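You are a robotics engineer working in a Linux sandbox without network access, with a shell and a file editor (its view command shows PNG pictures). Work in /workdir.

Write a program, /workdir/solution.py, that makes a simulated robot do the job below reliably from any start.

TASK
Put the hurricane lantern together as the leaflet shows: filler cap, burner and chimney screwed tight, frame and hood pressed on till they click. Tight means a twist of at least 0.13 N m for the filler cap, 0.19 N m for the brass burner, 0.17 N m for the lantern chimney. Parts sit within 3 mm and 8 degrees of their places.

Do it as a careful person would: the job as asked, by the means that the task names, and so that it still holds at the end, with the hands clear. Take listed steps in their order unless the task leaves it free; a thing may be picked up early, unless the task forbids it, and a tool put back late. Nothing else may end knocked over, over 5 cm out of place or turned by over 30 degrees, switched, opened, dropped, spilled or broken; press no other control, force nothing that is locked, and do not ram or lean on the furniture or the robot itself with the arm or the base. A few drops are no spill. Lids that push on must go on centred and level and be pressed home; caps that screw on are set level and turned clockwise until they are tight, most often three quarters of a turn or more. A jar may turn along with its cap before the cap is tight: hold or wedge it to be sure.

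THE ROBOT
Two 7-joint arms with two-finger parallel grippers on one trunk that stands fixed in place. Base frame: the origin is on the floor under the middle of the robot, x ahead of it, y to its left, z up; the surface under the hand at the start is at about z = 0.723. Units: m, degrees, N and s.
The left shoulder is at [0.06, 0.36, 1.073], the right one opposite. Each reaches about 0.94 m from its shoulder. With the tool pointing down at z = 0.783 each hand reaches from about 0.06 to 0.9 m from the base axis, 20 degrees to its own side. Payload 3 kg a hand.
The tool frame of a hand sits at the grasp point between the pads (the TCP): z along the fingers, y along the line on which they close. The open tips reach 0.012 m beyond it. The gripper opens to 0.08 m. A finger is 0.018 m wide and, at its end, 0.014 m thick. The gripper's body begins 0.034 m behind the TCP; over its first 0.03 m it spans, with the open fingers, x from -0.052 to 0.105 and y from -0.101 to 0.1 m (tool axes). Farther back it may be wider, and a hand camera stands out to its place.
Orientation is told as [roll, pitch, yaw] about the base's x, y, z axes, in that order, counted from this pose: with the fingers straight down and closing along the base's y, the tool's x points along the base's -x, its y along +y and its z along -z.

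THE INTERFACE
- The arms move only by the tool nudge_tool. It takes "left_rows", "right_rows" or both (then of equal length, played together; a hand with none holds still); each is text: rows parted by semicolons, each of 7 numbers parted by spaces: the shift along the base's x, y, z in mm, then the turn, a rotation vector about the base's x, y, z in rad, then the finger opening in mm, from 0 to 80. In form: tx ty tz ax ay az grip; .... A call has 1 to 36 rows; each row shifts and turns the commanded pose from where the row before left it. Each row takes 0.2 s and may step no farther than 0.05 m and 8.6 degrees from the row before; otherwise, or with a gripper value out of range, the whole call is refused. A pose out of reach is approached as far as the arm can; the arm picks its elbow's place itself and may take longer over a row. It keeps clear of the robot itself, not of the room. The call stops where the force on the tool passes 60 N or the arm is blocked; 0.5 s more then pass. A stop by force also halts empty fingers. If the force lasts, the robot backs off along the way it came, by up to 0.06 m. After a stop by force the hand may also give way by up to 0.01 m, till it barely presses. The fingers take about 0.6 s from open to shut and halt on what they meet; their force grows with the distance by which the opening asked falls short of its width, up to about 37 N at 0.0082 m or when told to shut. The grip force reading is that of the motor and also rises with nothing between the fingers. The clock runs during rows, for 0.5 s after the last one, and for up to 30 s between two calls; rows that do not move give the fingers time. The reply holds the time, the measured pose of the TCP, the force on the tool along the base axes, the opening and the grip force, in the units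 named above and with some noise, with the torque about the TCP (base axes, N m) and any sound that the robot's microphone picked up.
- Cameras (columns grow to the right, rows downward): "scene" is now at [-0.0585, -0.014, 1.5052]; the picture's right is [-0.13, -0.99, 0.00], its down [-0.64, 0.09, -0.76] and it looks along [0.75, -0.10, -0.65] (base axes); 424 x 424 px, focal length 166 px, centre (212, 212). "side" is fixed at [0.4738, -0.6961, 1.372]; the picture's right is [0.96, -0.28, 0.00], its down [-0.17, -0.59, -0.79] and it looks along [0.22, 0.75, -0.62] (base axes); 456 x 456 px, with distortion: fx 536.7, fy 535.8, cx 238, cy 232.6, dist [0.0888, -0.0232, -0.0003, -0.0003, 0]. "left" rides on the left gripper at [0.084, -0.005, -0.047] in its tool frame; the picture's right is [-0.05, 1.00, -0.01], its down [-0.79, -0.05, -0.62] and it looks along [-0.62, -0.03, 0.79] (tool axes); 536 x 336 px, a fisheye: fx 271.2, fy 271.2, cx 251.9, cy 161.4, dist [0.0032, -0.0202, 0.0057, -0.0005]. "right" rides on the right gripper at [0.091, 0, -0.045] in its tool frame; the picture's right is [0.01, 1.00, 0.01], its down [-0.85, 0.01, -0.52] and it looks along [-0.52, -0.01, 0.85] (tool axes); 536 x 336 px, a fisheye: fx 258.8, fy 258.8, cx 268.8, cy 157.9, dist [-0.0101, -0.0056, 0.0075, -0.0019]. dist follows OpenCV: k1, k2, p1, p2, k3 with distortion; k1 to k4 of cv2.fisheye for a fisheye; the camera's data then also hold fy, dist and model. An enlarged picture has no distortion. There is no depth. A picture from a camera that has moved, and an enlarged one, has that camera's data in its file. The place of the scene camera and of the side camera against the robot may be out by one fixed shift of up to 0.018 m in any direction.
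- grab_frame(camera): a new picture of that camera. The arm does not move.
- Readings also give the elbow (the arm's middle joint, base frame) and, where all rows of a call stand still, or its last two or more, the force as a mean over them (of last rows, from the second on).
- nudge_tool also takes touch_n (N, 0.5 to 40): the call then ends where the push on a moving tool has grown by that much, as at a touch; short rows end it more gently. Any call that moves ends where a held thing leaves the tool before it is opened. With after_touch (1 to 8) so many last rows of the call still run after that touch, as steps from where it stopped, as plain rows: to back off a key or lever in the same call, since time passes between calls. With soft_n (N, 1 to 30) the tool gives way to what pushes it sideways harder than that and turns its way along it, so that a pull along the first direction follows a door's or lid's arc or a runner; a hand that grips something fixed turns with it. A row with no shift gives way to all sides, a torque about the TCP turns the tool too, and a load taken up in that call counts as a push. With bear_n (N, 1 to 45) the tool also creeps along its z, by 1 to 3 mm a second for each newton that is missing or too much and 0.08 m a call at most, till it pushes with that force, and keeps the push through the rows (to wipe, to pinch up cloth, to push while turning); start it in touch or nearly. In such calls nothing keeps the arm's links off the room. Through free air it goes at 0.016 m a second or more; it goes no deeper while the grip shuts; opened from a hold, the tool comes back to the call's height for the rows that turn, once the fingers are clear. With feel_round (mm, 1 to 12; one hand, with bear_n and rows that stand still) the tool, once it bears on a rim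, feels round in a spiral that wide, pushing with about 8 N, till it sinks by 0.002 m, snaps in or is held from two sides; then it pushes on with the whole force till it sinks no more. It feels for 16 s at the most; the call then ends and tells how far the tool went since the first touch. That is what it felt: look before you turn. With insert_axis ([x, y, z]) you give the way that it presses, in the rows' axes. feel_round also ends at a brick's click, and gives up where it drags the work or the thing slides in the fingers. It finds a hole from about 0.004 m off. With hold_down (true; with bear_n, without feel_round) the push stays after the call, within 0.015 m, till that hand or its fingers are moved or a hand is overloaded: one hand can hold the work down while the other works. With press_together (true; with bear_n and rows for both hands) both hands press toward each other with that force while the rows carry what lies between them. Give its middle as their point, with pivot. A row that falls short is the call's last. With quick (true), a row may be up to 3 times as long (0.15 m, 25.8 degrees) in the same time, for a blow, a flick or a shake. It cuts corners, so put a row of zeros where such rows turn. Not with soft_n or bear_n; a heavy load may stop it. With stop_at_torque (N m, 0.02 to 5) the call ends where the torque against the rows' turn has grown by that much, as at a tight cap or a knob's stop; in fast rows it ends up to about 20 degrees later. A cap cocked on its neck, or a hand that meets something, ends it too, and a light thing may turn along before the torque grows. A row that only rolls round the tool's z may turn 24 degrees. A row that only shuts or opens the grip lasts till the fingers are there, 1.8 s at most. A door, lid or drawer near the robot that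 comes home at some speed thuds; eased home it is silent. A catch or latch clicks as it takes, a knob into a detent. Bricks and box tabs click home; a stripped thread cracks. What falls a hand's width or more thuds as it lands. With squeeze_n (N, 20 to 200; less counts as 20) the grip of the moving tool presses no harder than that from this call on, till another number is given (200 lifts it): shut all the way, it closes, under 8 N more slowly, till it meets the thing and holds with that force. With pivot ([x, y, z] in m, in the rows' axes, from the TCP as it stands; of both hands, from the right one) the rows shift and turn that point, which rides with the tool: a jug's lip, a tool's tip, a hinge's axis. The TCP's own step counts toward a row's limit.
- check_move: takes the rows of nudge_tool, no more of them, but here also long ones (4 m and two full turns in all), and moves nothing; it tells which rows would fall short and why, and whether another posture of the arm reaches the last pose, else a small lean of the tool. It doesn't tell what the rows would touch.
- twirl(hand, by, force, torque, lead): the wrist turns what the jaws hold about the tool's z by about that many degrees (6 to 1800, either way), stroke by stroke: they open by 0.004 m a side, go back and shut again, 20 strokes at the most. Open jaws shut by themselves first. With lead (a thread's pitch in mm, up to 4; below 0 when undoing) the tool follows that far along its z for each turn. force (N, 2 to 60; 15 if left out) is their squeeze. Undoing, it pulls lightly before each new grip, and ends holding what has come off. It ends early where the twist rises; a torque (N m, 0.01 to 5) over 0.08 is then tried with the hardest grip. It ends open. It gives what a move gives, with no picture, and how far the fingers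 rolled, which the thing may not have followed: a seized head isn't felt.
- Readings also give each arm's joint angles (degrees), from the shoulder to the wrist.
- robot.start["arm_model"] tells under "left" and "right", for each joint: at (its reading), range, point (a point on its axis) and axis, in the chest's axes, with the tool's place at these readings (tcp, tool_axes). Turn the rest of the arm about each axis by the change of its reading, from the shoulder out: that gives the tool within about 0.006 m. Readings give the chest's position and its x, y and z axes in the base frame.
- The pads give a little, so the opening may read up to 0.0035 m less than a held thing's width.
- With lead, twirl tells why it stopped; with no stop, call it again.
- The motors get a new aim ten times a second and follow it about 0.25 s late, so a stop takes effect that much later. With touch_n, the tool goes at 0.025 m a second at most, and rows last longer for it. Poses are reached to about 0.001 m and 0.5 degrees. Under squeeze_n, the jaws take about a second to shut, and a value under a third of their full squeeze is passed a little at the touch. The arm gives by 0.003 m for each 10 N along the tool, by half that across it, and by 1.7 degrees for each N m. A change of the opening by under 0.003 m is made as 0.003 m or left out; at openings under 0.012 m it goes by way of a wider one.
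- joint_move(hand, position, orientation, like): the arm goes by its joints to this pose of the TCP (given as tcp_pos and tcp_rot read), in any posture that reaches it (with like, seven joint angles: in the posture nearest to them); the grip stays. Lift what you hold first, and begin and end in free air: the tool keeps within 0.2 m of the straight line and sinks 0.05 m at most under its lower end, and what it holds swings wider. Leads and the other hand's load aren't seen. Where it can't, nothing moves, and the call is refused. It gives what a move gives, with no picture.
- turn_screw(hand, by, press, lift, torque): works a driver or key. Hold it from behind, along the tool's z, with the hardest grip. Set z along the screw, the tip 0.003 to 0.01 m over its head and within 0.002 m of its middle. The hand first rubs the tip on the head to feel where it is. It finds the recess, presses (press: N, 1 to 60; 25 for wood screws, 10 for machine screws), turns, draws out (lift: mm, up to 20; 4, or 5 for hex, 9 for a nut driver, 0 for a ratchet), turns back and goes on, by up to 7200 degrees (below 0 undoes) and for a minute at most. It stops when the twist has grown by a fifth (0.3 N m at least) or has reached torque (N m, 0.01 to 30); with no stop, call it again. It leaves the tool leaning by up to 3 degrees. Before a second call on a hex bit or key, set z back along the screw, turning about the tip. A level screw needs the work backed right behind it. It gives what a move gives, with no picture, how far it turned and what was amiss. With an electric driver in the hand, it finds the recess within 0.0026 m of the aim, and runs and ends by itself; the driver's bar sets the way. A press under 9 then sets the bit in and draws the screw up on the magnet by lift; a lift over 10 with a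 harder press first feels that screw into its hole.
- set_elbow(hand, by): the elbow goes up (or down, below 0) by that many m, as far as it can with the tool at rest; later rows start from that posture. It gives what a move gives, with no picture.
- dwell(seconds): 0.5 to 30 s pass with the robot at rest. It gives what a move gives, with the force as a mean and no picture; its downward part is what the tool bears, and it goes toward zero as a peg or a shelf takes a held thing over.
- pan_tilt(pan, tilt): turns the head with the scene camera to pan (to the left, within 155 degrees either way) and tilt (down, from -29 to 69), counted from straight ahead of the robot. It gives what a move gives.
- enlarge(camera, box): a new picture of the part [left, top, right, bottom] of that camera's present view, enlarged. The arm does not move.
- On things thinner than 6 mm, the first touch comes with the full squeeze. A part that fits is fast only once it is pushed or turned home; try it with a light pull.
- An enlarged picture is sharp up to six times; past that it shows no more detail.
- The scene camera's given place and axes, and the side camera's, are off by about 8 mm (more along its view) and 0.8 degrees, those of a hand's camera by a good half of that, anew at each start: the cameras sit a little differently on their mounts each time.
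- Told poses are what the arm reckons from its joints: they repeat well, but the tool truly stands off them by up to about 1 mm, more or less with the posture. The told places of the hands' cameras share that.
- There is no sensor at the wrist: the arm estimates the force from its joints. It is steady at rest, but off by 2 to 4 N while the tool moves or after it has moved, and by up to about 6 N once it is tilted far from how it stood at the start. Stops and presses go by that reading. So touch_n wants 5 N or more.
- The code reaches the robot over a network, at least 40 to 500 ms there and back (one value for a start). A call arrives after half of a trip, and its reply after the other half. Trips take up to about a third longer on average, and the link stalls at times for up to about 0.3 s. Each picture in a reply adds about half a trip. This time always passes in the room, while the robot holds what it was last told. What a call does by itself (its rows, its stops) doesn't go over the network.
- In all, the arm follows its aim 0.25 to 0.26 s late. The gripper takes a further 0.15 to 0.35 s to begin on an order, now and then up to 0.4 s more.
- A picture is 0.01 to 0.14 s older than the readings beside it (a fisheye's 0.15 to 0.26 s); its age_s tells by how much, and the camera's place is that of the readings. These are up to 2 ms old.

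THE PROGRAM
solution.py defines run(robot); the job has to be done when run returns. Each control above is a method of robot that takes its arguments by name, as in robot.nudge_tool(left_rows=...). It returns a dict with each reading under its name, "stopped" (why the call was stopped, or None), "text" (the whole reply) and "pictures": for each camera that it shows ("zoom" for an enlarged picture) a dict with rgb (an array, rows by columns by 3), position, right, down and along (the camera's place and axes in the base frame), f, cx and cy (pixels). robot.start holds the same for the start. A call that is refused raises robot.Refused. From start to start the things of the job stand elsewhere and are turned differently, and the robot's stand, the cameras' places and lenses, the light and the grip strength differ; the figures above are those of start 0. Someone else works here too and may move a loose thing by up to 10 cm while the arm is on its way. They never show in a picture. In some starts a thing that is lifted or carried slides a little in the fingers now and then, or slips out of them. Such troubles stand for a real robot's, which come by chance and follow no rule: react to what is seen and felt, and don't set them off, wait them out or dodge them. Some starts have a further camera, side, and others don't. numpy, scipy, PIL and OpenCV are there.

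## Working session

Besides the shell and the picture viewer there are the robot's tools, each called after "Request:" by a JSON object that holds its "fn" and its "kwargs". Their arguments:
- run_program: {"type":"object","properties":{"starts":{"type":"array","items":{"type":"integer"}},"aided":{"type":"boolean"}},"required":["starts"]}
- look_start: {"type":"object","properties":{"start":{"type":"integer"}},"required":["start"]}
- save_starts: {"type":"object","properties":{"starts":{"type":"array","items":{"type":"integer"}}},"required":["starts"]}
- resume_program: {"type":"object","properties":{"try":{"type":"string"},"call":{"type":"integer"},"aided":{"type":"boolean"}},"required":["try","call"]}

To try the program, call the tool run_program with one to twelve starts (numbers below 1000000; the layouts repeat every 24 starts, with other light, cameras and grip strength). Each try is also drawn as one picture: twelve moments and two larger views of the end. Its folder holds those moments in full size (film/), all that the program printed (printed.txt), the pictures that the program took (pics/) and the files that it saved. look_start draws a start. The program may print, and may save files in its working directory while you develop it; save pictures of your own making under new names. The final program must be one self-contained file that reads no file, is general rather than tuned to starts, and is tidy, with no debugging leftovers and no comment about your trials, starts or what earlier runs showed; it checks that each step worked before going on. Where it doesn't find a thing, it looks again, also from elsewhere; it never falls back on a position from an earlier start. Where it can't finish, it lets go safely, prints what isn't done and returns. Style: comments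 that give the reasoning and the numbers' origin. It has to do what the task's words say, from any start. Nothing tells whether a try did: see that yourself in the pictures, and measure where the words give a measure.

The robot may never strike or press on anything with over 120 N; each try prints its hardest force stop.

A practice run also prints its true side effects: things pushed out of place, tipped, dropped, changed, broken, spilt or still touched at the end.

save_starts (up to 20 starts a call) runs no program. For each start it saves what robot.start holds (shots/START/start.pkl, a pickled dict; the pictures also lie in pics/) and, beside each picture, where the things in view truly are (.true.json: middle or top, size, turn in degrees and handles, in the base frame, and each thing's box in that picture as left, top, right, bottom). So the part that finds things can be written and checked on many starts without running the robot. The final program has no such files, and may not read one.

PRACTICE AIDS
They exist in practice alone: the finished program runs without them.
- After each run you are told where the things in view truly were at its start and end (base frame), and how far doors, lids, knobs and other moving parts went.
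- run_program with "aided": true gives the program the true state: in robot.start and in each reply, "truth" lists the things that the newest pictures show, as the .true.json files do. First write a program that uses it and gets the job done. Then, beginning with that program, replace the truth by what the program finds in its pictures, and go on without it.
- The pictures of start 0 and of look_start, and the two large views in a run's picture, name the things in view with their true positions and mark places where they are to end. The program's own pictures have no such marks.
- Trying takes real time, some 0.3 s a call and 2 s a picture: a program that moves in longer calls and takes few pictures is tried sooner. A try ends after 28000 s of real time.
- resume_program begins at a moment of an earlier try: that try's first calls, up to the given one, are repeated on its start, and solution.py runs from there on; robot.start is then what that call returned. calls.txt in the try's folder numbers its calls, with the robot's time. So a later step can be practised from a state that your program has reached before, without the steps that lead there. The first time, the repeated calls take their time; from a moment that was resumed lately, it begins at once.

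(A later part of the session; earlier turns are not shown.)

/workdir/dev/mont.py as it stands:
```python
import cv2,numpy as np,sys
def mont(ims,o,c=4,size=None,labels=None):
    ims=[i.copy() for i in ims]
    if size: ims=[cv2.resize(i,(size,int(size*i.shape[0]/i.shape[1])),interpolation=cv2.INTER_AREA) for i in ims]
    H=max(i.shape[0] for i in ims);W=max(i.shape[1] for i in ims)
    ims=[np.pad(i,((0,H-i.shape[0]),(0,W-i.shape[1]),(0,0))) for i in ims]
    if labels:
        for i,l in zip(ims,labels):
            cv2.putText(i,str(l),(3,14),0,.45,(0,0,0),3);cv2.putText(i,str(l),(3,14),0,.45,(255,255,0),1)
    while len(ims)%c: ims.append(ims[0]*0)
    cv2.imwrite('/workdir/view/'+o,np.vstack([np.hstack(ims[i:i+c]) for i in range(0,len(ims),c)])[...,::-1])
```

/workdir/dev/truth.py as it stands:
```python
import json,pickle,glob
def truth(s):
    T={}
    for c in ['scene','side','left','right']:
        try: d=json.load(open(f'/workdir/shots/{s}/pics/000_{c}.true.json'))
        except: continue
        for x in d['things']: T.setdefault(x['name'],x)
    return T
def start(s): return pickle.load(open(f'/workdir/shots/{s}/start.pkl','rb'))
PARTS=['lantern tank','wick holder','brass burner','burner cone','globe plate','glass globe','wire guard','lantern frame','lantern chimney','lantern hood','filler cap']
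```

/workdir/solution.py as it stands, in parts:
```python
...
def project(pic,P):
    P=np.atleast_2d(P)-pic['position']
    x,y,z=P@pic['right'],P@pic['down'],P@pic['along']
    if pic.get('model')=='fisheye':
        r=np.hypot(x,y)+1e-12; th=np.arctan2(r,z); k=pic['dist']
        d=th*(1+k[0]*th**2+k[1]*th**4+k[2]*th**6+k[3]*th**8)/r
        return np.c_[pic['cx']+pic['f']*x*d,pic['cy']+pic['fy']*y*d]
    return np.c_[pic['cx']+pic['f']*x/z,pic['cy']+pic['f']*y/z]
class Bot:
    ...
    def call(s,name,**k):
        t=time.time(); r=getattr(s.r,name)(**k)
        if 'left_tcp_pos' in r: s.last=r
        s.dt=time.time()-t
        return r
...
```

View /workdir/view/a.png

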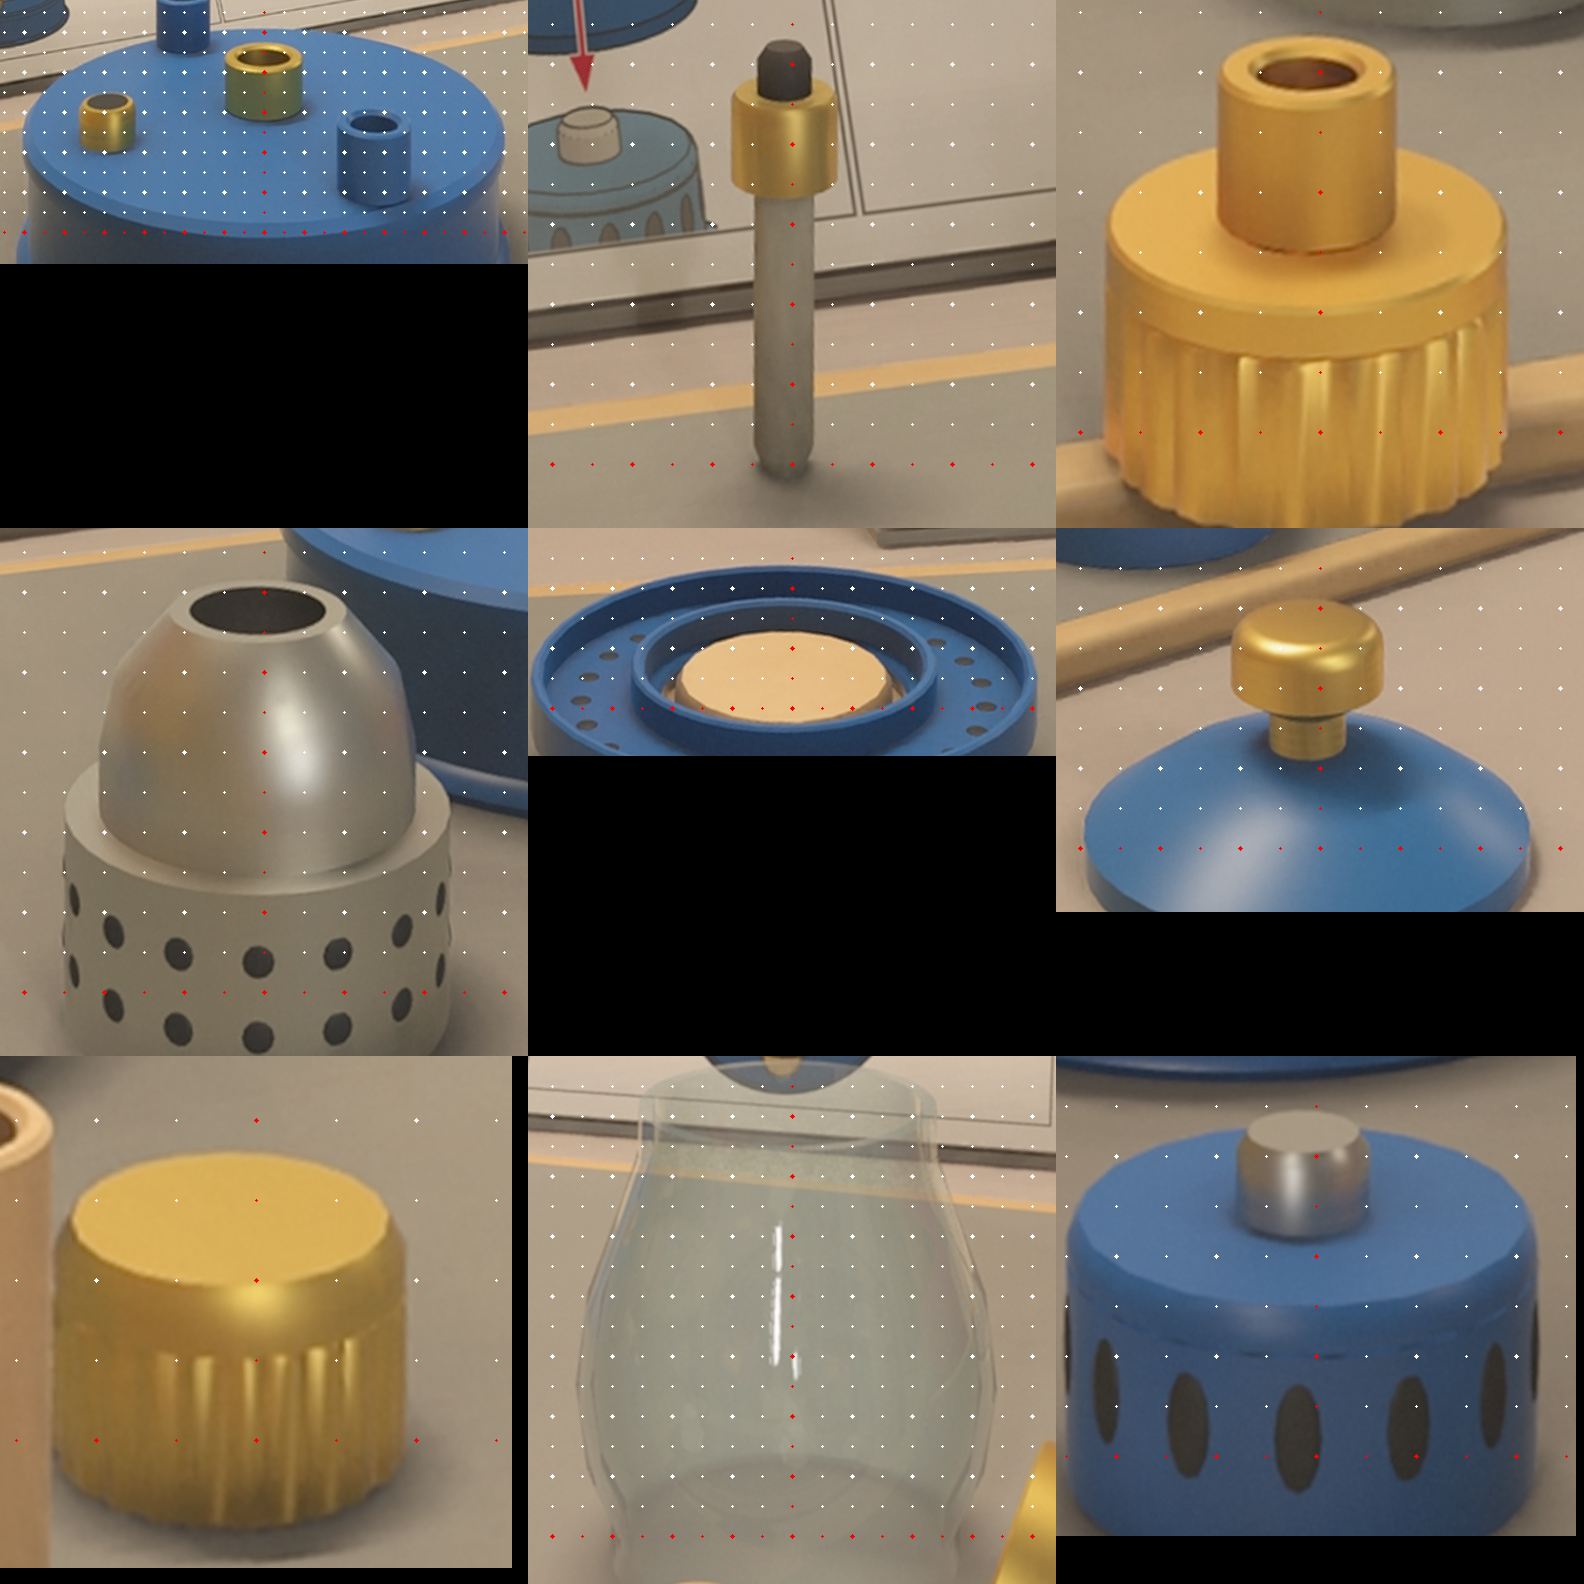

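```bash
cd /workdir
mkdir -p src; cat > src/a_geometry.py <<'E'
import itertools

import cv2
import numpy as np
from scipy import ndimage
from scipy.spatial.transform import Rotation

# --------------------------------------------------------------------------------------
# Geometry. Lengths are in mm and angles in degrees, except where the robot is called.
# --------------------------------------------------------------------------------------

X, Y, Z = np.eye(3)
DOWN = np.diag([-1.0, 1.0, -1.0])  # the tool's axes at roll = pitch = yaw = 0


def unit(v):
    return v / (np.linalg.norm(v, axis=-1, keepdims=True) + 1e-12)


def rot(vector):
    return Rotation.from_rotvec(vector).as_matrix()


def rotvec(matrix):
    return Rotation.from_matrix(matrix).as_rotvec()


def about(axis, angle):
    return rot(np.asarray(axis, float) * np.radians(angle))


def angle_between(a, b):
    return float(np.degrees(np.arctan2(np.linalg.norm(np.cross(a, b)), np.dot(a, b))))


def swing(a, b):
    """The smallest rotation that takes direction a to direction b."""
    axis = np.cross(a, b)
    if np.linalg.norm(axis) < 1e-9:
        axis = np.cross(a, X if abs(unit(a)[0]) < 0.9 else Y)
    return about(unit(axis), angle_between(a, b))


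def heading(v):
    return float(np.degrees(np.arctan2(v[1], v[0])))


def wrap(angle):
    return (angle + 180.0) % 360.0 - 180.0


def tool_axes(yaw, lean=0.0):
    """Fingers down, then leaned about their closing line away from the hand's camera."""
    return about(Z, yaw) @ about(Y, -lean) @ DOWN


class Pose:
    """A rigid placement: origin p, axes in the columns of R."""

    def __init__(self, p=(0, 0, 0), R=np.eye(3)):
        self.p = np.array(p, float)
        self.R = np.array(R, float)

    def __matmul__(self, other):
        return Pose(self.p + self.R @ other.p, self.R @ other.R)

    def __call__(self, points):
        return np.asarray(points) @ self.R.T + self.p

    def local(self, points):
        return (np.asarray(points) - self.p) @ self.R

    def inverse(self):
        return Pose(-self.p @ self.R, self.R.T)

    def moved(self, shift):
        return Pose(self.p + shift, self.R)

    def turned(self, R, centre):
        return Pose(centre + R @ (self.p - centre), R @ self.R)

    def toward(self, other, share):
        return Pose(self.p + share * (other.p - self.p),
                    rot(share * rotvec(other.R @ self.R.T)) @ self.R)

    def gap(self, other):
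        """Distance and angle to another pose."""
        return (float(np.linalg.norm(other.p - self.p)),
                float(np.degrees(np.linalg.norm(rotvec(other.R @ self.R.T)))))

    @property
    def axis(self):
        return self.R[:, 2]

    @property
    def tilt(self):
        return angle_between(self.axis, Z)
E
cat > src/b_shapes.py <<'E'
# --------------------------------------------------------------------------------------
# Shapes. Every part is a set of turned bodies, so its outline and its creases can be
# worked out for any point of view.
# --------------------------------------------------------------------------------------

class Lathe:
    """A body of revolution. The profile (radius, height, is a visible crease) runs
    anticlockwise round the material."""

    def __init__(self, colour, profile, pose=Pose()):
        self.colour, self.pose = colour, pose
        self.profile = np.array(profile, float)
        self.r, self.z = self.profile[:, 0], self.profile[:, 1]
        self.crease = self.profile[:, 2] > 0
        self.dr, self.dz = np.diff(self.r), np.diff(self.z)
        self.length = np.hypot(self.dr, self.dz)
        self.nr, self.nz = self.dz / self.length, -self.dr / self.length
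        self.offset = self.nr * self.r[:-1] + self.nz * self.z[:-1]

    def placed(self, pose):
        return Lathe(self.colour, self.profile, pose @ self.pose)

    def edges(self, eye, spacing):
        """Points and tangents of the outline and of the creases that face the eye."""
        e = self.pose.local(eye)
        rho, phi = np.hypot(e[0], e[1]) + 1e-9, np.arctan2(e[1], e[0])
        bias = self.nz * e[2] - self.offset
        last = len(self.length) - 1

        counts = np.rint(2 * np.pi * self.r / spacing).astype(int)
        ring = np.repeat(np.arange(len(counts)), counts)
        turn = 2 * np.pi * (np.arange(len(ring)) - (np.cumsum(counts) - counts)[ring]) / counts[ring]
        before, after = np.maximum(ring - 1, 0), np.minimum(ring, last)
        seen_before = (self.nr[before] * rho * np.cos(turn) + bias[before] > 0) & (ring > 0)
        seen_after = (self.nr[after] * rho * np.cos(turn) + bias[after] > 0) & (ring <= last)
        convex = self.dr[before] * self.dz[after] - self.dz[before] * self.dr[after] > 0
        keep = np.where(self.crease[ring], seen_before | seen_after, convex & (seen_before != seen_after))
        ring, turn = ring[keep], turn[keep] + phi
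        points = [np.c_[self.r[ring] * np.cos(turn), self.r[ring] * np.sin(turn), self.z[ring]]]
        tangents = [np.c_[-np.sin(turn), np.cos(turn), 0 * turn]]

        grazed = np.abs(bias) < np.abs(self.nr) * rho
        counts = np.rint(self.length / spacing).astype(int) * grazed
        side = np.repeat(np.arange(len(counts)), counts)
        along = (np.arange(len(side)) - (np.cumsum(counts) - counts)[side] + 0.5) / counts[side]
        r, z = self.r[side] + along * self.dr[side], self.z[side] + along * self.dz[side]
        for sign in (-1, 1):
            turn = phi + sign * np.arccos(-bias[side] / (self.nr[side] * rho))
            points.append(np.c_[r * np.cos(turn), r * np.sin(turn), z])
            tangents.append(unit(np.c_[self.dr[side] * np.cos(turn), self.dr[side] * np.sin(turn), self.dz[side]]))
        return self.pose(np.vstack(points)), np.vstack(tangents) @ self.pose.R.T

    def hides(self, points, eye):
        """Which points have this body between them and the eye (rays against cones)."""
        p = self.pose.local(points)
        d = unit(self.pose.local(eye) - p)
        px, py, pz, dx, dy, dz = (v[:, None] for v in (*p.T, *d.T))
        k, w = self.nr ** 2, self.offset - self.nz * pz
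        a = k * (dx * dx + dy * dy) - (self.nz * dz) ** 2 + 1e-12
        b = k * (px * dx + py * dy) + w * self.nz * dz
        root = np.sqrt(np.maximum(b * b - a * (k * (px * px + py * py) - w * w), 0))
        hidden = np.zeros(len(p), bool)
        for t in ((-b - root) / a, (-b + root) / a):
            r, z = np.hypot(px + t * dx, py + t * dy) - self.r[:-1], pz + t * dz - self.z[:-1]
            along = (r * self.dr + z * self.dz) / self.length ** 2
            on_face = (np.abs(r * self.nr + z * self.nz) < 0.01) & (along >= 0) & (along <= 1)
            hidden |= (on_face & (t > 0.5)).any(1)
        return hidden

    def surface(self, spacing):
        """Evenly spread points of the surface, and their normals."""
        points, normals = [], []
        for j, length in enumerate(self.length):
            count = int(np.ceil(length / spacing))
            for along in (np.arange(count) + 0.5) / count:
                r, z = self.r[j] + along * self.dr[j], self.z[j] + along * self.dz[j]
                turn = np.linspace(0, 2 * np.pi, max(4, int(2 * np.pi * r / spacing)), endpoint=False)
                out = np.c_[np.cos(turn), np.sin(turn), 0 * turn]
                points.append(r * out + z * Z)
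                normals.append(self.nr[j] * out + self.nz[j] * Z)
        return self.pose(np.vstack(points)), np.vstack(normals) @ self.pose.R.T


def tube(colour, radius, path):
    """A bent tube as a chain of cylinders."""
    path = np.array(path, float)
    return [Lathe(colour, [(radius, 0, 0), (radius, np.linalg.norm(b - a), 0)], Pose(a, swing(Z, b - a)))
            for a, b in zip(path, path[1:])]


class Shape:
    """A rigid thing. Its origin is the middle of its foot, with z up along its axis."""

    def __init__(self, bodies, is_round=True):
        self.bodies, self.is_round = bodies, is_round
        self.cloud = np.vstack([body.surface(3.0)[0] for body in bodies])
        self.height = max(body.pose(body.z[:, None] * Z)[:, 2].max() for body in bodies)
        self.middle = self.height / 2 * Z
        self.radius = float(np.hypot(self.cloud[:, 0], self.cloud[:, 1]).max())
        self.extent = float(np.linalg.norm(self.cloud - self.middle, axis=1).max())

    def unhidden(self, points, eye):
        seen = np.ones(len(points), bool)
        for body in self.bodies:
            if body.colour != "glass":
                seen[seen] = ~body.hides(points[seen], eye)
        return seen

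    def edges(self, eye, spacing):
        points, tangents = map(np.vstack, zip(*(body.edges(eye, spacing) for body in self.bodies)))
        seen = self.unhidden(points, eye)
        return points[seen], tangents[seen]
E
cat > src/d_vision.py <<'E'
# --------------------------------------------------------------------------------------
# Pictures, and the fit of a shape to the edges in them.
# --------------------------------------------------------------------------------------

class Mount:
    """How a camera truly sits, against its told place: shift (mm) and turn (mrad)."""

    def __init__(self):
        self.error = np.zeros(6)

    def correct(self, told):
        return told @ Pose(self.error[:3], rot(self.error[3:] / 1000))


class View:
    """An enlarged picture, which is a plain pinhole view."""

    def __init__(self, picture, mount, boxes=()):
        self.rgb, self.mount, self.boxes = picture["rgb"], mount, boxes
        self.told = camera_pose(picture)
        self.f = picture["f"]
        self.centre = np.array([picture["cx"], picture["cy"]]) - 0.5
        # In the logarithm an edge is as strong in the hand's shadow as in the light.
        level = cv2.GaussianBlur(np.log(self.rgb.astype(np.float32) + 25), (0, 0), 1.0)
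        self.slope_x = cv2.Sobel(level, -1, 1, 0, scale=1 / 8)
        self.slope_y = cv2.Sobel(level, -1, 0, 1, scale=1 / 8)
        self.grain = max(0.002, float(np.median(np.sqrt((self.slope_x ** 2 + self.slope_y ** 2).sum(2)))))

    @property
    def camera(self):
        return self.mount.correct(self.told)

    def project(self, points):
        q = self.camera.local(points)
        return self.centre + self.f * q[..., :2] / np.maximum(q[..., 2:], 1.0)

    def shows(self, points):
        """Which points are inside the picture and not behind a hand."""
        uv = self.project(points)
        seen = ((uv > 3) & (uv < np.array(self.rgb.shape[1::-1]) - 4)).all(-1)
        eye = self.camera.p
        for box in self.boxes:
            seen[seen] = ~box.hides(points[seen], eye)
        return seen

    def edges_across(self, uv, normals, reach):
        """Offsets (px) and strengths (0 to 1) of the edges that cross each normal squarely."""
        steps = np.arange(-reach - 1, reach + 2, dtype=np.float32)
        at = (uv[:, None] + steps[:, None] * normals[:, None]).astype(np.float32)
        sx = cv2.remap(self.slope_x, at, None, cv2.INTER_LINEAR)
        sy = cv2.remap(self.slope_y, at, None, cv2.INTER_LINEAR)
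        nx, ny = normals.astype(np.float32).T[:, :, None, None]
        across = np.sqrt(((sx * nx + sy * ny) ** 2).sum(2))
        whole = (sx ** 2 + sy ** 2).sum(2)[:, 1:-1] + 1e-12
        low, mid, high = across[:, :-2], across[:, 1:-1], across[:, 2:]
        peak = (mid >= low) & (mid > high)
        offsets = steps[1:-1] + peak * 0.5 * (high - low) / np.maximum(2 * mid - low - high, 1e-9)
        clear = mid ** 2 / (mid ** 2 + (2.5 * self.grain) ** 2)
        bold = 0.6 + 0.4 * mid / (mid + 0.05)
        return offsets, peak * clear * bold * (mid ** 2 / whole) ** 4


def camera_pose(picture):
    axes = np.c_[picture["right"], picture["down"], picture["along"]]
    return Pose(1000 * np.asarray(picture["position"]), rot(rotvec(axes)))


class Match:
    """The edge points of a shape in one view, with the picture's edges near each."""

    def __init__(self, view, shape, pose, scale, reach):
        self.view = view
        points, tangents = shape.edges(pose.local(view.camera.p) / scale, max(0.7, shape.extent / 35))
        world = pose(scale * points)
        uv = view.project(world)
        run = view.project(world + tangents @ pose.R.T) - uv
        self.zoom = view.f / max(view.camera.local(pose(scale * shape.middle))[2], 30.0)  # px per mm
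        keep = view.shows(world) & (np.linalg.norm(run, axis=1) > 0.2 * self.zoom)
        self.share = keep.mean() if len(keep) else 0.0
        self.points, self.uv = points[keep], uv[keep]
        self.normals = unit(run[keep, ::-1] * [1, -1])
        if keep.any():
            self.offsets, self.strengths = view.edges_across(self.uv, self.normals, int(reach * self.zoom) + 3)

    def misses(self, pose, scale, blur):
        """For each point: how far off its likely edge it is (px), and how sure that edge is."""
        now = ((self.view.project(pose(scale * self.points)) - self.uv) * self.normals).sum(1)
        miss = now[:, None] - self.offsets
        weight = self.strengths * np.exp(-0.5 * (miss / max(blur * self.zoom, 0.8)) ** 2)
        total = weight.sum(1) + 1e-9
        return (weight * miss).sum(1) / total, total / (total + 0.15), weight.max(1)


class Fit:
    """A shape's pose, with the share of its edges that the pictures bear out."""

    def __init__(self, pose, scale, support, in_view):
        self.pose, self.scale, self.support, self.in_view = pose, scale, support, in_view


def fit(shape, views, pose, scale, blurs=(2.0, 1.2, 0.7, 0.4, 0.25), shift=10.0, tilt=10.0,
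        scale_spread=1e-5, mount=None):
    """Pulls the shape's edges onto those of the pictures, ever more choosily (blurs, in mm).
    shift, tilt and scale_spread tell how far the first guess may be off. With a mount, that
    camera's seat is solved for too."""
    guess, first_scale = pose, scale
    # The mount's spreads are the stated ones for a hand camera: 4 to 5 mm and 0.45 degrees.
    spread = np.r_[np.ones(3) * shift, np.radians([tilt, tilt, 1e-3 if shape.is_round else 20.0]),
                   scale_spread, np.array([3, 3, 5, 8, 8, 8]) * (1.0 if mount else 1e-4)]
    for blur in blurs:
        matches = [Match(view, shape, pose, scale, 2.5 * blur) for view in views]
        in_view = max(match.share for match in matches)
        matches = [match for match in matches if len(match.points)]
        if not matches:
            return Fit(pose, scale, 0.0, 0.0)
        for _ in range(5):
            middle = pose(scale * shape.middle)
            drift = np.r_[middle - guess(first_scale * shape.middle), rotvec(guess.R.T @ pose.R),
                          scale - first_scale, mount.error if mount else np.zeros(6)]
            normal, right = np.diag(spread ** -2.0), -drift / spread ** 2
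            for match in matches:
                view, camera = match.view, match.view.camera
                miss, weight, _ = match.misses(pose, scale, blur)
                arm = match.points - shape.middle
                q = camera.local(pose(scale * match.points))
                by_q = view.f / q[:, 2:] * np.c_[match.normals, -(match.normals * q[:, :2]).sum(1) / q[:, 2]]
                by_world = by_q @ camera.R.T
                by_own = by_world @ pose.R
                by_mount = np.c_[-by_q, np.cross(by_q, q) / 1000] * (view.mount is mount)
                slopes = np.c_[by_world, scale * np.cross(arm, by_own), (arm * by_own).sum(1), by_mount]
                # Neighbouring points err together, so each counts as good to 2 blurs + 0.5 mm only.
                weight = weight / ((2 * blur + 0.5) * match.zoom) ** 2
                normal += slopes.T @ (slopes * weight[:, None])
                right -= slopes.T @ (weight * miss)
            step = 1.5 * np.linalg.solve(normal, right)  # soft matches understate the miss
            scale += step[6]
            R = pose.R @ rot(step[3:6])
            pose = Pose(middle + step[:3] - R @ (scale * shape.middle), R)
            if mount:
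                mount.error = mount.error + step[7:]
    support = np.concatenate([match.misses(pose, scale, max(blur, 0.4))[2] for match in matches]).mean()
    return Fit(pose, scale, float(support), float(in_view))
E
cat > dev/lib.py <<'E'
import glob,sys,pickle,time
sys.path.insert(0,'/workdir/dev')
for _f in sorted(glob.glob('/workdir/src/[a-y]_*.py')): exec(compile(open(_f).read(),_f,'exec'))
from mont import mont
np.set_printoptions(precision=2,suppress=True,linewidth=170)
def overlay(view,shape,pose,scale,col=(255,0,0),im=None,k=1,sp=None):
    if im is None: im=cv2.resize((255*(view.rgb/255)**.75).astype('uint8'),None,fx=k,fy=k,interpolation=cv2.INTER_CUBIC)
    P,_=shape.edges(pose.local(view.camera.p)/scale,sp or max(.8,shape.extent/25)); W=pose(P*scale); W=W[view.shows(W)]
    for u,v in (view.project(W)+.5)*k-.5: cv2.circle(im,(int(round(u*8)),int(round(v*8))),6,col,-1,cv2.LINE_AA,3)
    return im
E
cat > dev/m1.py <<'E'
from lib import *
from truth import truth
S=pickle.load(open('/workdir/runs/006_start20/shots.pkl','rb')); T=truth(20)
cal=pickle.load(open('cal20.pkl','rb')); M={h:Mount() for h in cal}
for h in cal: M[h].error=cal[h].copy()
V={}
for s in S: V.setdefault(s['tag'],[]).append(View(s,M[s['cam']]))
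def tank(p): 
    return [Lathe('blue',[(0,0,0),(p[0],0,1),(p[0],p[1],0),(p[2],p[3],0),(p[2],p[4],0),(p[5],p[6],1),(p[7],p[8],1),(0,p[8],0)]),
      Lathe('brass',[(p[9],p[8],1),(p[9],p[10]-.4,1),(p[11],p[10]-.4,1),(p[11],p[8],0)]),
      Lathe('brass',[(p[12],p[8],1),(p[12],p[13]-1.2,0),(p[12]-.8,p[13],0),(p[14],p[13],1),(0,p[13],0)],Pose((0,-p[15],0)))]+[
      Lathe('blue',[(p[16],p[8],1),(p[16],p[17]-.3,1),(p[18],p[17]-.5,1),(p[18],p[8],0)],Pose((sg*p[19],0,0))) for sg in(1,-1)]
def frame(p):
    return [Lathe('blue',[(p[0],p[1],1),(p[2],p[1],1),(p[2],p[3],1),(p[4],p[3],0)]),Lathe('brass',[(p[4],p[3],1),(p[4],p[5],1),(p[6],p[5],1),(p[6],p[3]-5,1)])]+[
      b for sg in(1,-1) for b in tube('blue',p[7],[(sg*49.1,0,p[8]),(sg*49.1,0,p[9]),(sg*p[10],0,p[11]),(sg*p[10],0,p[12]),(sg*p[13],0,p[14]),(sg*30,0,p[15])])+[Lathe('blue',[(0,0,0),(p[16]-.8,0,1),(p[16],1.2,0),(p[16],p[8],0)],Pose((sg*49.1,0,0)))]]
MOD={'lantern tank':(tank,[59,2.5,57,5,29,58.5,31.5,56,33,9.5,45.3,6.5,6.3,41.8,4.6,41.4,7.7,46.6,4.8,49.1]),
'wick holder':(lambda p:[Lathe('steel',[(0,0,0),(p[0],0,0),(p[1],2,0),(p[1],p[2],0),(p[3],p[2],1),(p[3],p[4],1),(p[5],p[4],1),(p[5],p[6]-1.6,0),(p[7],p[6],0),(0,p[6],0)])],[2.6,3.7,35,6.6,45.3,3.4,52.3,2.3]),
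'brass burner':(lambda p:[Lathe('brass',[(0,0,0),(p[0],0,1),(p[1],p[2],1),(p[3],p[7],1),(p[3],p[4],1),(p[5],p[6],1),(p[5],15,0)])],[16.6,16.7,17.3,7.4,30.2,4.4,30,17.5]),
'burner cone':(lambda p:[Lathe('steel',[(0,0,0),(p[0],0,1),(p[0],p[1],1),(p[2],p[1],1),(p[2],p[3],0),(p[4],p[5],0),(p[6],p[7],1),(p[8],p[7],1),(p[8]+5,p[7]-8,0)])],[24.1,22.5,19.8,29,17.5,39,11,48.3,8.6]),
'globe plate':(lambda p:[Lathe('blue',[(p[0],0,1),(p[1],0,1),(p[1],p[2],1),(p[3],p[2],1),(p[3],p[4],1),(p[5],p[4],1),(p[5],p[7],1),(p[6],p[7],1),(p[6],p[4],1),(p[0],p[4],1),(p[0],0,0)])],[20.3,41.9,8.5,40,3,25.3,23.3,8.5]),
'lantern hood':(lambda p:[Lathe('blue',[(0,0,0),(p[0],0,1),(p[0],p[1],1),(p[2],p[3],0),(p[4],p[9],1),(p[4],p[5],0),(p[6],p[5],1),(p[6],p[7]-2,0),(p[8],p[7],0),(0,p[7],0)])],[27.8,3,9,13,4.8,20.5,9.5,28.5,7.8,13.5]),
'filler cap':(lambda p:[Lathe('brass',[(0,0,0),(p[0],0,1),(p[4],p[1],0),(p[2],p[3],1),(0,p[3],0)])],[11,12.5,9.9,14.2,11]),
'glass globe':(lambda p:[Lathe('glass',[(p[0]-p[10],0,1),(p[0],0,1),(p[0],p[1],0),(p[2],p[3],0),(p[4],p[5],0),(p[6],p[7],0),(p[8],p[9],0),(p[8],p[11],1),(p[8]-p[10],p[11],1),(p[8]-p[10],p[9],0),(p[6]-p[10],p[7],0),(p[4]-p[10],p[5],0),(p[2]-p[10],p[3],0),(p[0]-p[10],p[1],0),(p[0]-p[10],0,0)])],[28.5,6,33,16,34.8,27,32.5,42,24.7,65,2.3,72]),
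'lantern chimney':(lambda p:[Lathe('blue',[(0,0,0),(p[0],0,1),(p[0],p[1],0),(p[2],p[3],1),(p[4],p[7],1),(p[4],p[5]-1.6,0),(p[6],p[5],1),(0,p[5],0)])],[23.4,22,22.3,24,6.5,32.3,5.6,24.3]),
'wire guard':(lambda p:[Lathe('steel',[(p[0]+p[1]*np.cos(a),z+p[1]*np.sin(a),0) for a in np.radians(np.arange(-90,316,45))]) for z in (1.5,p[2])],[38,1.4,46]),
'lantern frame':(frame,[25,99,30,109,18.5,116,15,5,10,20,56.5,34,76,45,98,104,4.3])}
def pose0(n):
    t=T[n]
    if 'frame' in n:
        best=None
        for sg in (1,-1):
            R=about(Z,t['yaw'])@about(X,sg*t['tilt']); P=Pose(np.array(t['centre'])*1000-R@[0,0,58],R)
            f=fit(Shape(frame(MOD[n][1]),False),V[n],P,1,blurs=(5,3,2,1))
            if best is None or f.support>best.support: best=f
        return best.pose
    return Pose(np.r_[t['centre'][:2],t['foot_top_z'][0]]*1000,about(Z,t['yaw']))
if __name__=='__main__':
    ims=[]
    for n,(f,p) in MOD.items():
        sh=Shape(f(p),n not in('lantern tank','lantern frame')); t0=time.time()
        F=fit(sh,V[n],pose0(n),1.0); print(n,F.pose.p,F.pose.p-pose0(n).p,round(F.pose.tilt,1),round(F.support,2),round(time.time()-t0,1))
        ims.append(overlay(V[n][1],sh,F.pose,1)[::-1,::-1])
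    ims.append(overlay(V[n][0],sh,F.pose,1)[::-1,::-1])
    mont(ims,'a.png',4,size=480)
E
cd dev; python3 m1.py
```

```text
lantern tank [783.8   91.68 726.07] [-0.2   0.68 -0.93] 0.8 0.4 0.4
wick holder [842.11 236.5  728.34] [-0.89  1.5   1.34] 0.5 0.68 0.0
brass burner [591.71 223.14 727.45] [-0.29  1.14  0.45] 0.6 0.68 0.1
burner cone [699.57 180.35 727.99] [-0.43  1.35  0.99] 0.5 0.54 0.1
globe plate [765.3  331.12 737.75] [-0.7   1.12 -0.25] 0.8 0.59 0.2
lantern hood [550.1   33.48 720.54] [0.1  1.48 0.54] 0.4 0.7 0.1
filler cap [680.9  288.64 727.  ] [-1.1   1.64 -0.  ] 1.4 0.68 0.1
glass globe [ 729.08 -102.94  728.54] [-0.92  1.06  1.54] 0.8 0.43 0.1
lantern chimney [647.74   0.78 728.43] [-0.26  0.78  1.43] 0.6 0.49 0.1
wire guard [ 860.75 -175.75  725.53] [-0.25  1.25 -0.47] 1.2 0.45 0.1
lantern frame [ 672.78 -259.58  728.46] [ 0.54  2.02 -0.41] 72.8 0.27 0.8
```

View /workdir/view/a.png

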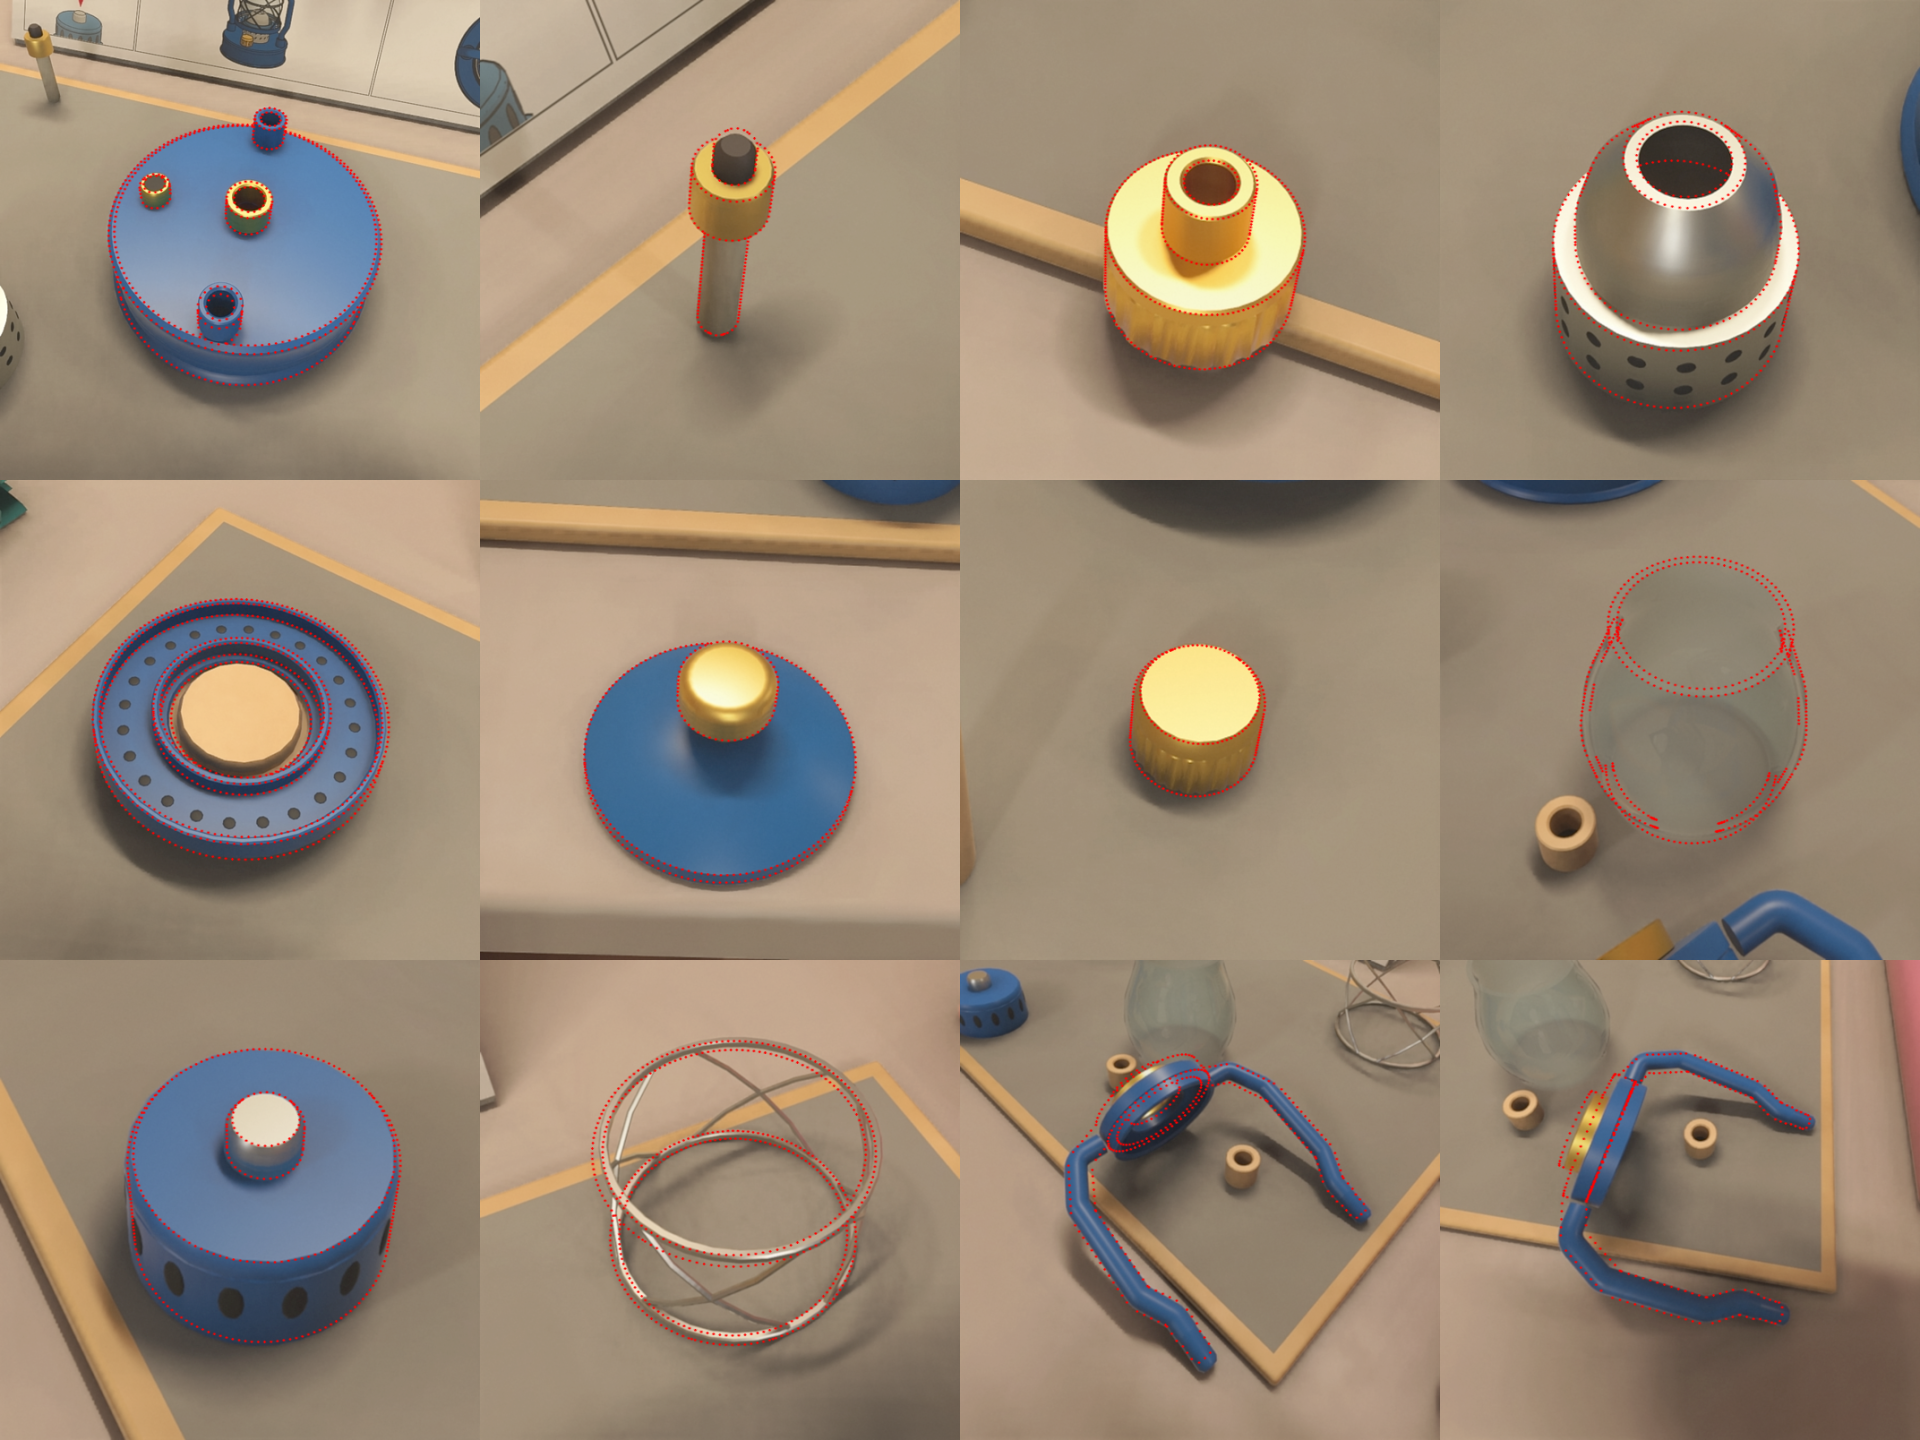

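```bash
cd /workdir/dev; cat > shapefit.py <<'E'
from lib import *
import scipy.sparse as sp
def param_pts(shape,eye,spacing):
    out=[]
    for bi,b in enumerate(shape.bodies):
        P,Tn=b.edges(eye,spacing)
        if not len(P): continue
        k=shape.unhidden(P,eye); P,Tn=P[k],Tn[k]
        q=b.pose.local(P); r=np.hypot(q[:,0],q[:,1])[:,None]-b.r[:-1]; z=q[:,2:]-b.z[:-1]
        al=np.clip((r*b.dr+z*b.dz)/b.length**2,0,1); j=np.hypot(r-al*b.dr,z-al*b.dz).argmin(1)
        out.append((bi,j,al[np.arange(len(j)),j],np.arctan2(q[:,1],q[:,0]),Tn))
    return out
def pts(bodies,pp):
    o=[]
    for bi,j,al,th,_ in pp:
        b=bodies[bi]; r=b.r[j]+al*b.dr[j]; o.append(b.pose(np.c_[r*np.cos(th),r*np.sin(th),b.z[j]+al*b.dz[j]]))
    return np.vstack(o)
def joint(MOD,items,mounts,scales,blurs,psig=2.0,vsig=.25):
    """items: dict(name,views,pose,tilt,sk). scales: {key:[value,sigma]}"""
    idx={};sig=[]
    def add(k,s): idx[k]=np.arange(len(sig),len(sig)+len(s)); sig.extend(s)
    for n in MOD: add(n,[psig]*len(MOD[n][1]))
    for m in mounts: add(id(m),[3,3,5,8,8,8])
    for k in scales: add(('s',k),[scales[k][1]])
    for it in items:
        add(id(it),[20,20,it.get('zs',20),np.radians(it['tilt']),np.radians(it['tilt']),.2 if it['name'] in('lantern tank','lantern frame') else 1e-5])
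        for v in it['views']: add((id(it),id(v)),[vsig]*3)
    sig=np.array(sig); x=np.zeros(len(sig))
    for m in mounts: x[idx[id(m)]]=m.error
    for blur in blurs:
        H=np.diag(sig**-2.); g=-x/sig**2; sup={}
        for it in items:
            n=it['name']; f,p=MOD[n]; p=np.array(p,float); sh=Shape(f(p)); pose=it['pose']; sc=scales[it['sk']][0]
            pert=[f(p+.01*e) for e in np.eye(len(p))]
            for v in it['views']:
                ps=pose.moved(x[idx[id(it),id(v)]]); cam=v.camera
                pp=param_pts(sh,ps.local(cam.p)/sc,max(.6,sh.extent/50)); P=pts(sh.bodies,pp); Tn=np.vstack([a[4] for a in pp])
                W=ps(sc*P); uv=v.project(W); run=v.project(W+Tn@ps.R.T)-uv; zoom=v.f/cam.local(ps(sh.middle))[2]
                k=v.shows(W)&(np.linalg.norm(run,axis=1)>.2*zoom)
                if k.sum()<10: continue
                N=unit(run[k,::-1]*[1,-1]); off,st=v.edges_across(uv[k],N,int(2.5*blur*zoom)+3)
                w=st*np.exp(-.5*(off/max(blur*zoom,.8))**2); tot=w.sum(1)+1e-9; miss=-(w*off).sum(1)/tot; wt=tot/(tot+.15)/((2*blur+.5)*zoom)**2
                sup.setdefault(n,[]).append(w.max(1).mean())
                q=cam.local(W[k]); bq=v.f/q[:,2:]*np.c_[N,-(N*q[:,:2]).sum(1)/q[:,2]]; bw=bq@cam.R.T; bo=bw@ps.R
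                J=np.c_[np.array([sc*((pts(b,pp)-P)[k]*bo).sum(1)/.01 for b in pert]).T,-bq,np.cross(bq,q)/1000,(P[k]*bo).sum(1),bw,sc*np.cross(P[k],bo),bw]
                I=np.r_[idx[n],idx[id(v.mount)],idx['s',it['sk']],idx[id(it)],idx[id(it),id(v)]]
                H[np.ix_(I,I)]+=J.T@(J*wt[:,None]); g[I]-=J.T@(wt*miss)
        d=1.4*np.linalg.solve(H,g); x+=d
        for n in MOD: MOD[n]=(MOD[n][0],np.array(MOD[n][1])+d[idx[n]])
        for m in mounts: m.error=m.error+d[idx[id(m)]]
        for k in scales: scales[k][0]+=d[idx['s',k]][0]
        for it in items: e=d[idx[id(it)]]; it['pose']=Pose(it['pose'].p+e[:3],it['pose'].R@rot(e[3:]))
    for it in items: it['dv']=np.array([x[idx[id(it),id(v)]] for v in it['views']])
    return {n:round(float(np.mean(s)),2) for n,s in sup.items()}
E
cat > m2.py <<'E'
from m1 import *
from shapefit import joint
MOD['lantern frame']=(frame,[25,94,30,105,18.5,112,15,4.6,10,20,56.5,32,74,43,94,99,4.3])
MOD['wire guard'][1][2]=47.5
items=[]
for n,(f,p) in MOD.items():
    sh=Shape(f(p),n not in('lantern tank','lantern frame')); tl=5 if 'frame' in n else .05
    items.append(dict(name=n,views=V[n],pose=fit(sh,V[n],pose0(n),1.0,tilt=tl).pose,tilt=tl,sk=0))
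print(joint(MOD,items,list(M.values()),{0:[1,1e-5]},[1.2]*5+[.7]*6+[.4]*8+[.25]*8))
for h in M: print(M[h].error)
ims=[]
for it in items:
    n=it['name']; f,p=MOD[n]; sh=Shape(f(p)); print(n,np.round(p,1).tolist(),it['pose'](sh.middle)-np.array(T[n]['centre'])*1000,it['dv'].std(0))
    if n in('lantern frame','wire guard','lantern tank','glass globe'): ims+=[overlay(V[n][k],sh,it['pose'],1)[::-1,::-1] for k in((0,2) if 'guard' in n else (0,3))]
pickle.dump(({n:MOD[n][1] for n in MOD},{h:M[h].error for h in M}),open('mod.pkl','wb'))
mont(ims,'a.png',4,size=480)
E
time python3 m2.py
```

```text
{'lantern tank': 0.68, 'wick holder': 0.72, 'brass burner': 0.65, 'burner cone': 0.74, 'globe plate': 0.49, 'lantern hood': 0.83, 'filler cap': 0.77, 'glass globe': 0.34, 'lantern chimney': 0.72, 'wire guard': 0.45, 'lantern frame': 0.57}
[ 0.01 -0.62 -2.11 -9.16  7.   -7.79]
[ 3.44 -0.98 -6.59 -4.74  2.12 -8.16]
lantern tank [60.4, 0.3, 57.5, 5.0, 29.0, 59.0, 28.8, 57.1, 31.0, 9.7, 43.4, 6.7, 6.3, 39.8, 4.6, 41.3, 7.7, 45.2, 4.9, 49.0] [-0.43  0.19  0.95] [0.37 0.38 0.24]
wick holder [3.1, 3.7, 34.6, 6.4, 45.4, 3.4, 51.1, 2.3] [-0.88  0.81  1.27] [0.03 0.24 0.07]
brass burner [16.6, 16.5, 17.7, 7.4, 29.9, 4.3, 29.5, 18.1] [-0.6   0.59  0.78] [0.11 0.11 0.06]
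burner cone [24.0, 24.6, 19.7, 31.5, 17.8, 40.7, 11.1, 48.6, 8.5] [-0.82  0.87  0.44] [0.24 0.25 0.12]
globe plate [21.1, 39.3, 7.9, 41.4, 1.4, 24.6, 24.4, 8.5] [-1.11  0.77 -1.45] [0.19 0.14 0.2 ]
lantern hood [27.7, 3.9, 10.1, 14.8, 4.7, 21.1, 9.5, 28.8, 7.5, 13.6] [-0.3   1.19 -0.26] [0.15 0.1  0.07]
filler cap [10.9, 12.0, 9.8, 14.6, 11.0] [-1.24  1.03  0.41] [0.15 0.17 0.11]
glass globe [26.5, 6.6, 31.6, 18.0, 33.7, 29.5, 32.1, 41.1, 23.6, 62.6, -0.0, 74.5] [-0.75  0.78 -0.13] [0.26 0.21 0.17]
lantern chimney [23.4, 22.0, 22.2, 24.6, 6.6, 32.3, 5.6, 24.7] [-0.1  -0.02  2.01] [0.31 0.47 0.14]
wire guard [38.0, 0.0, 48.3] [-1.13  0.37 -0.16] [0.12 0.27 0.19]
lantern frame [29.2, 91.6, 29.3, 104.7, 18.2, 112.4, 17.7, 4.7, 10.0, 19.1, 55.5, 33.9, 74.3, 43.3, 93.7, 100.6, 4.5] [-0.23  2.68  1.63] [0.11 0.26 0.13]
real	0m16.199s
user	0m21.754s
sys	0m0.694s
```

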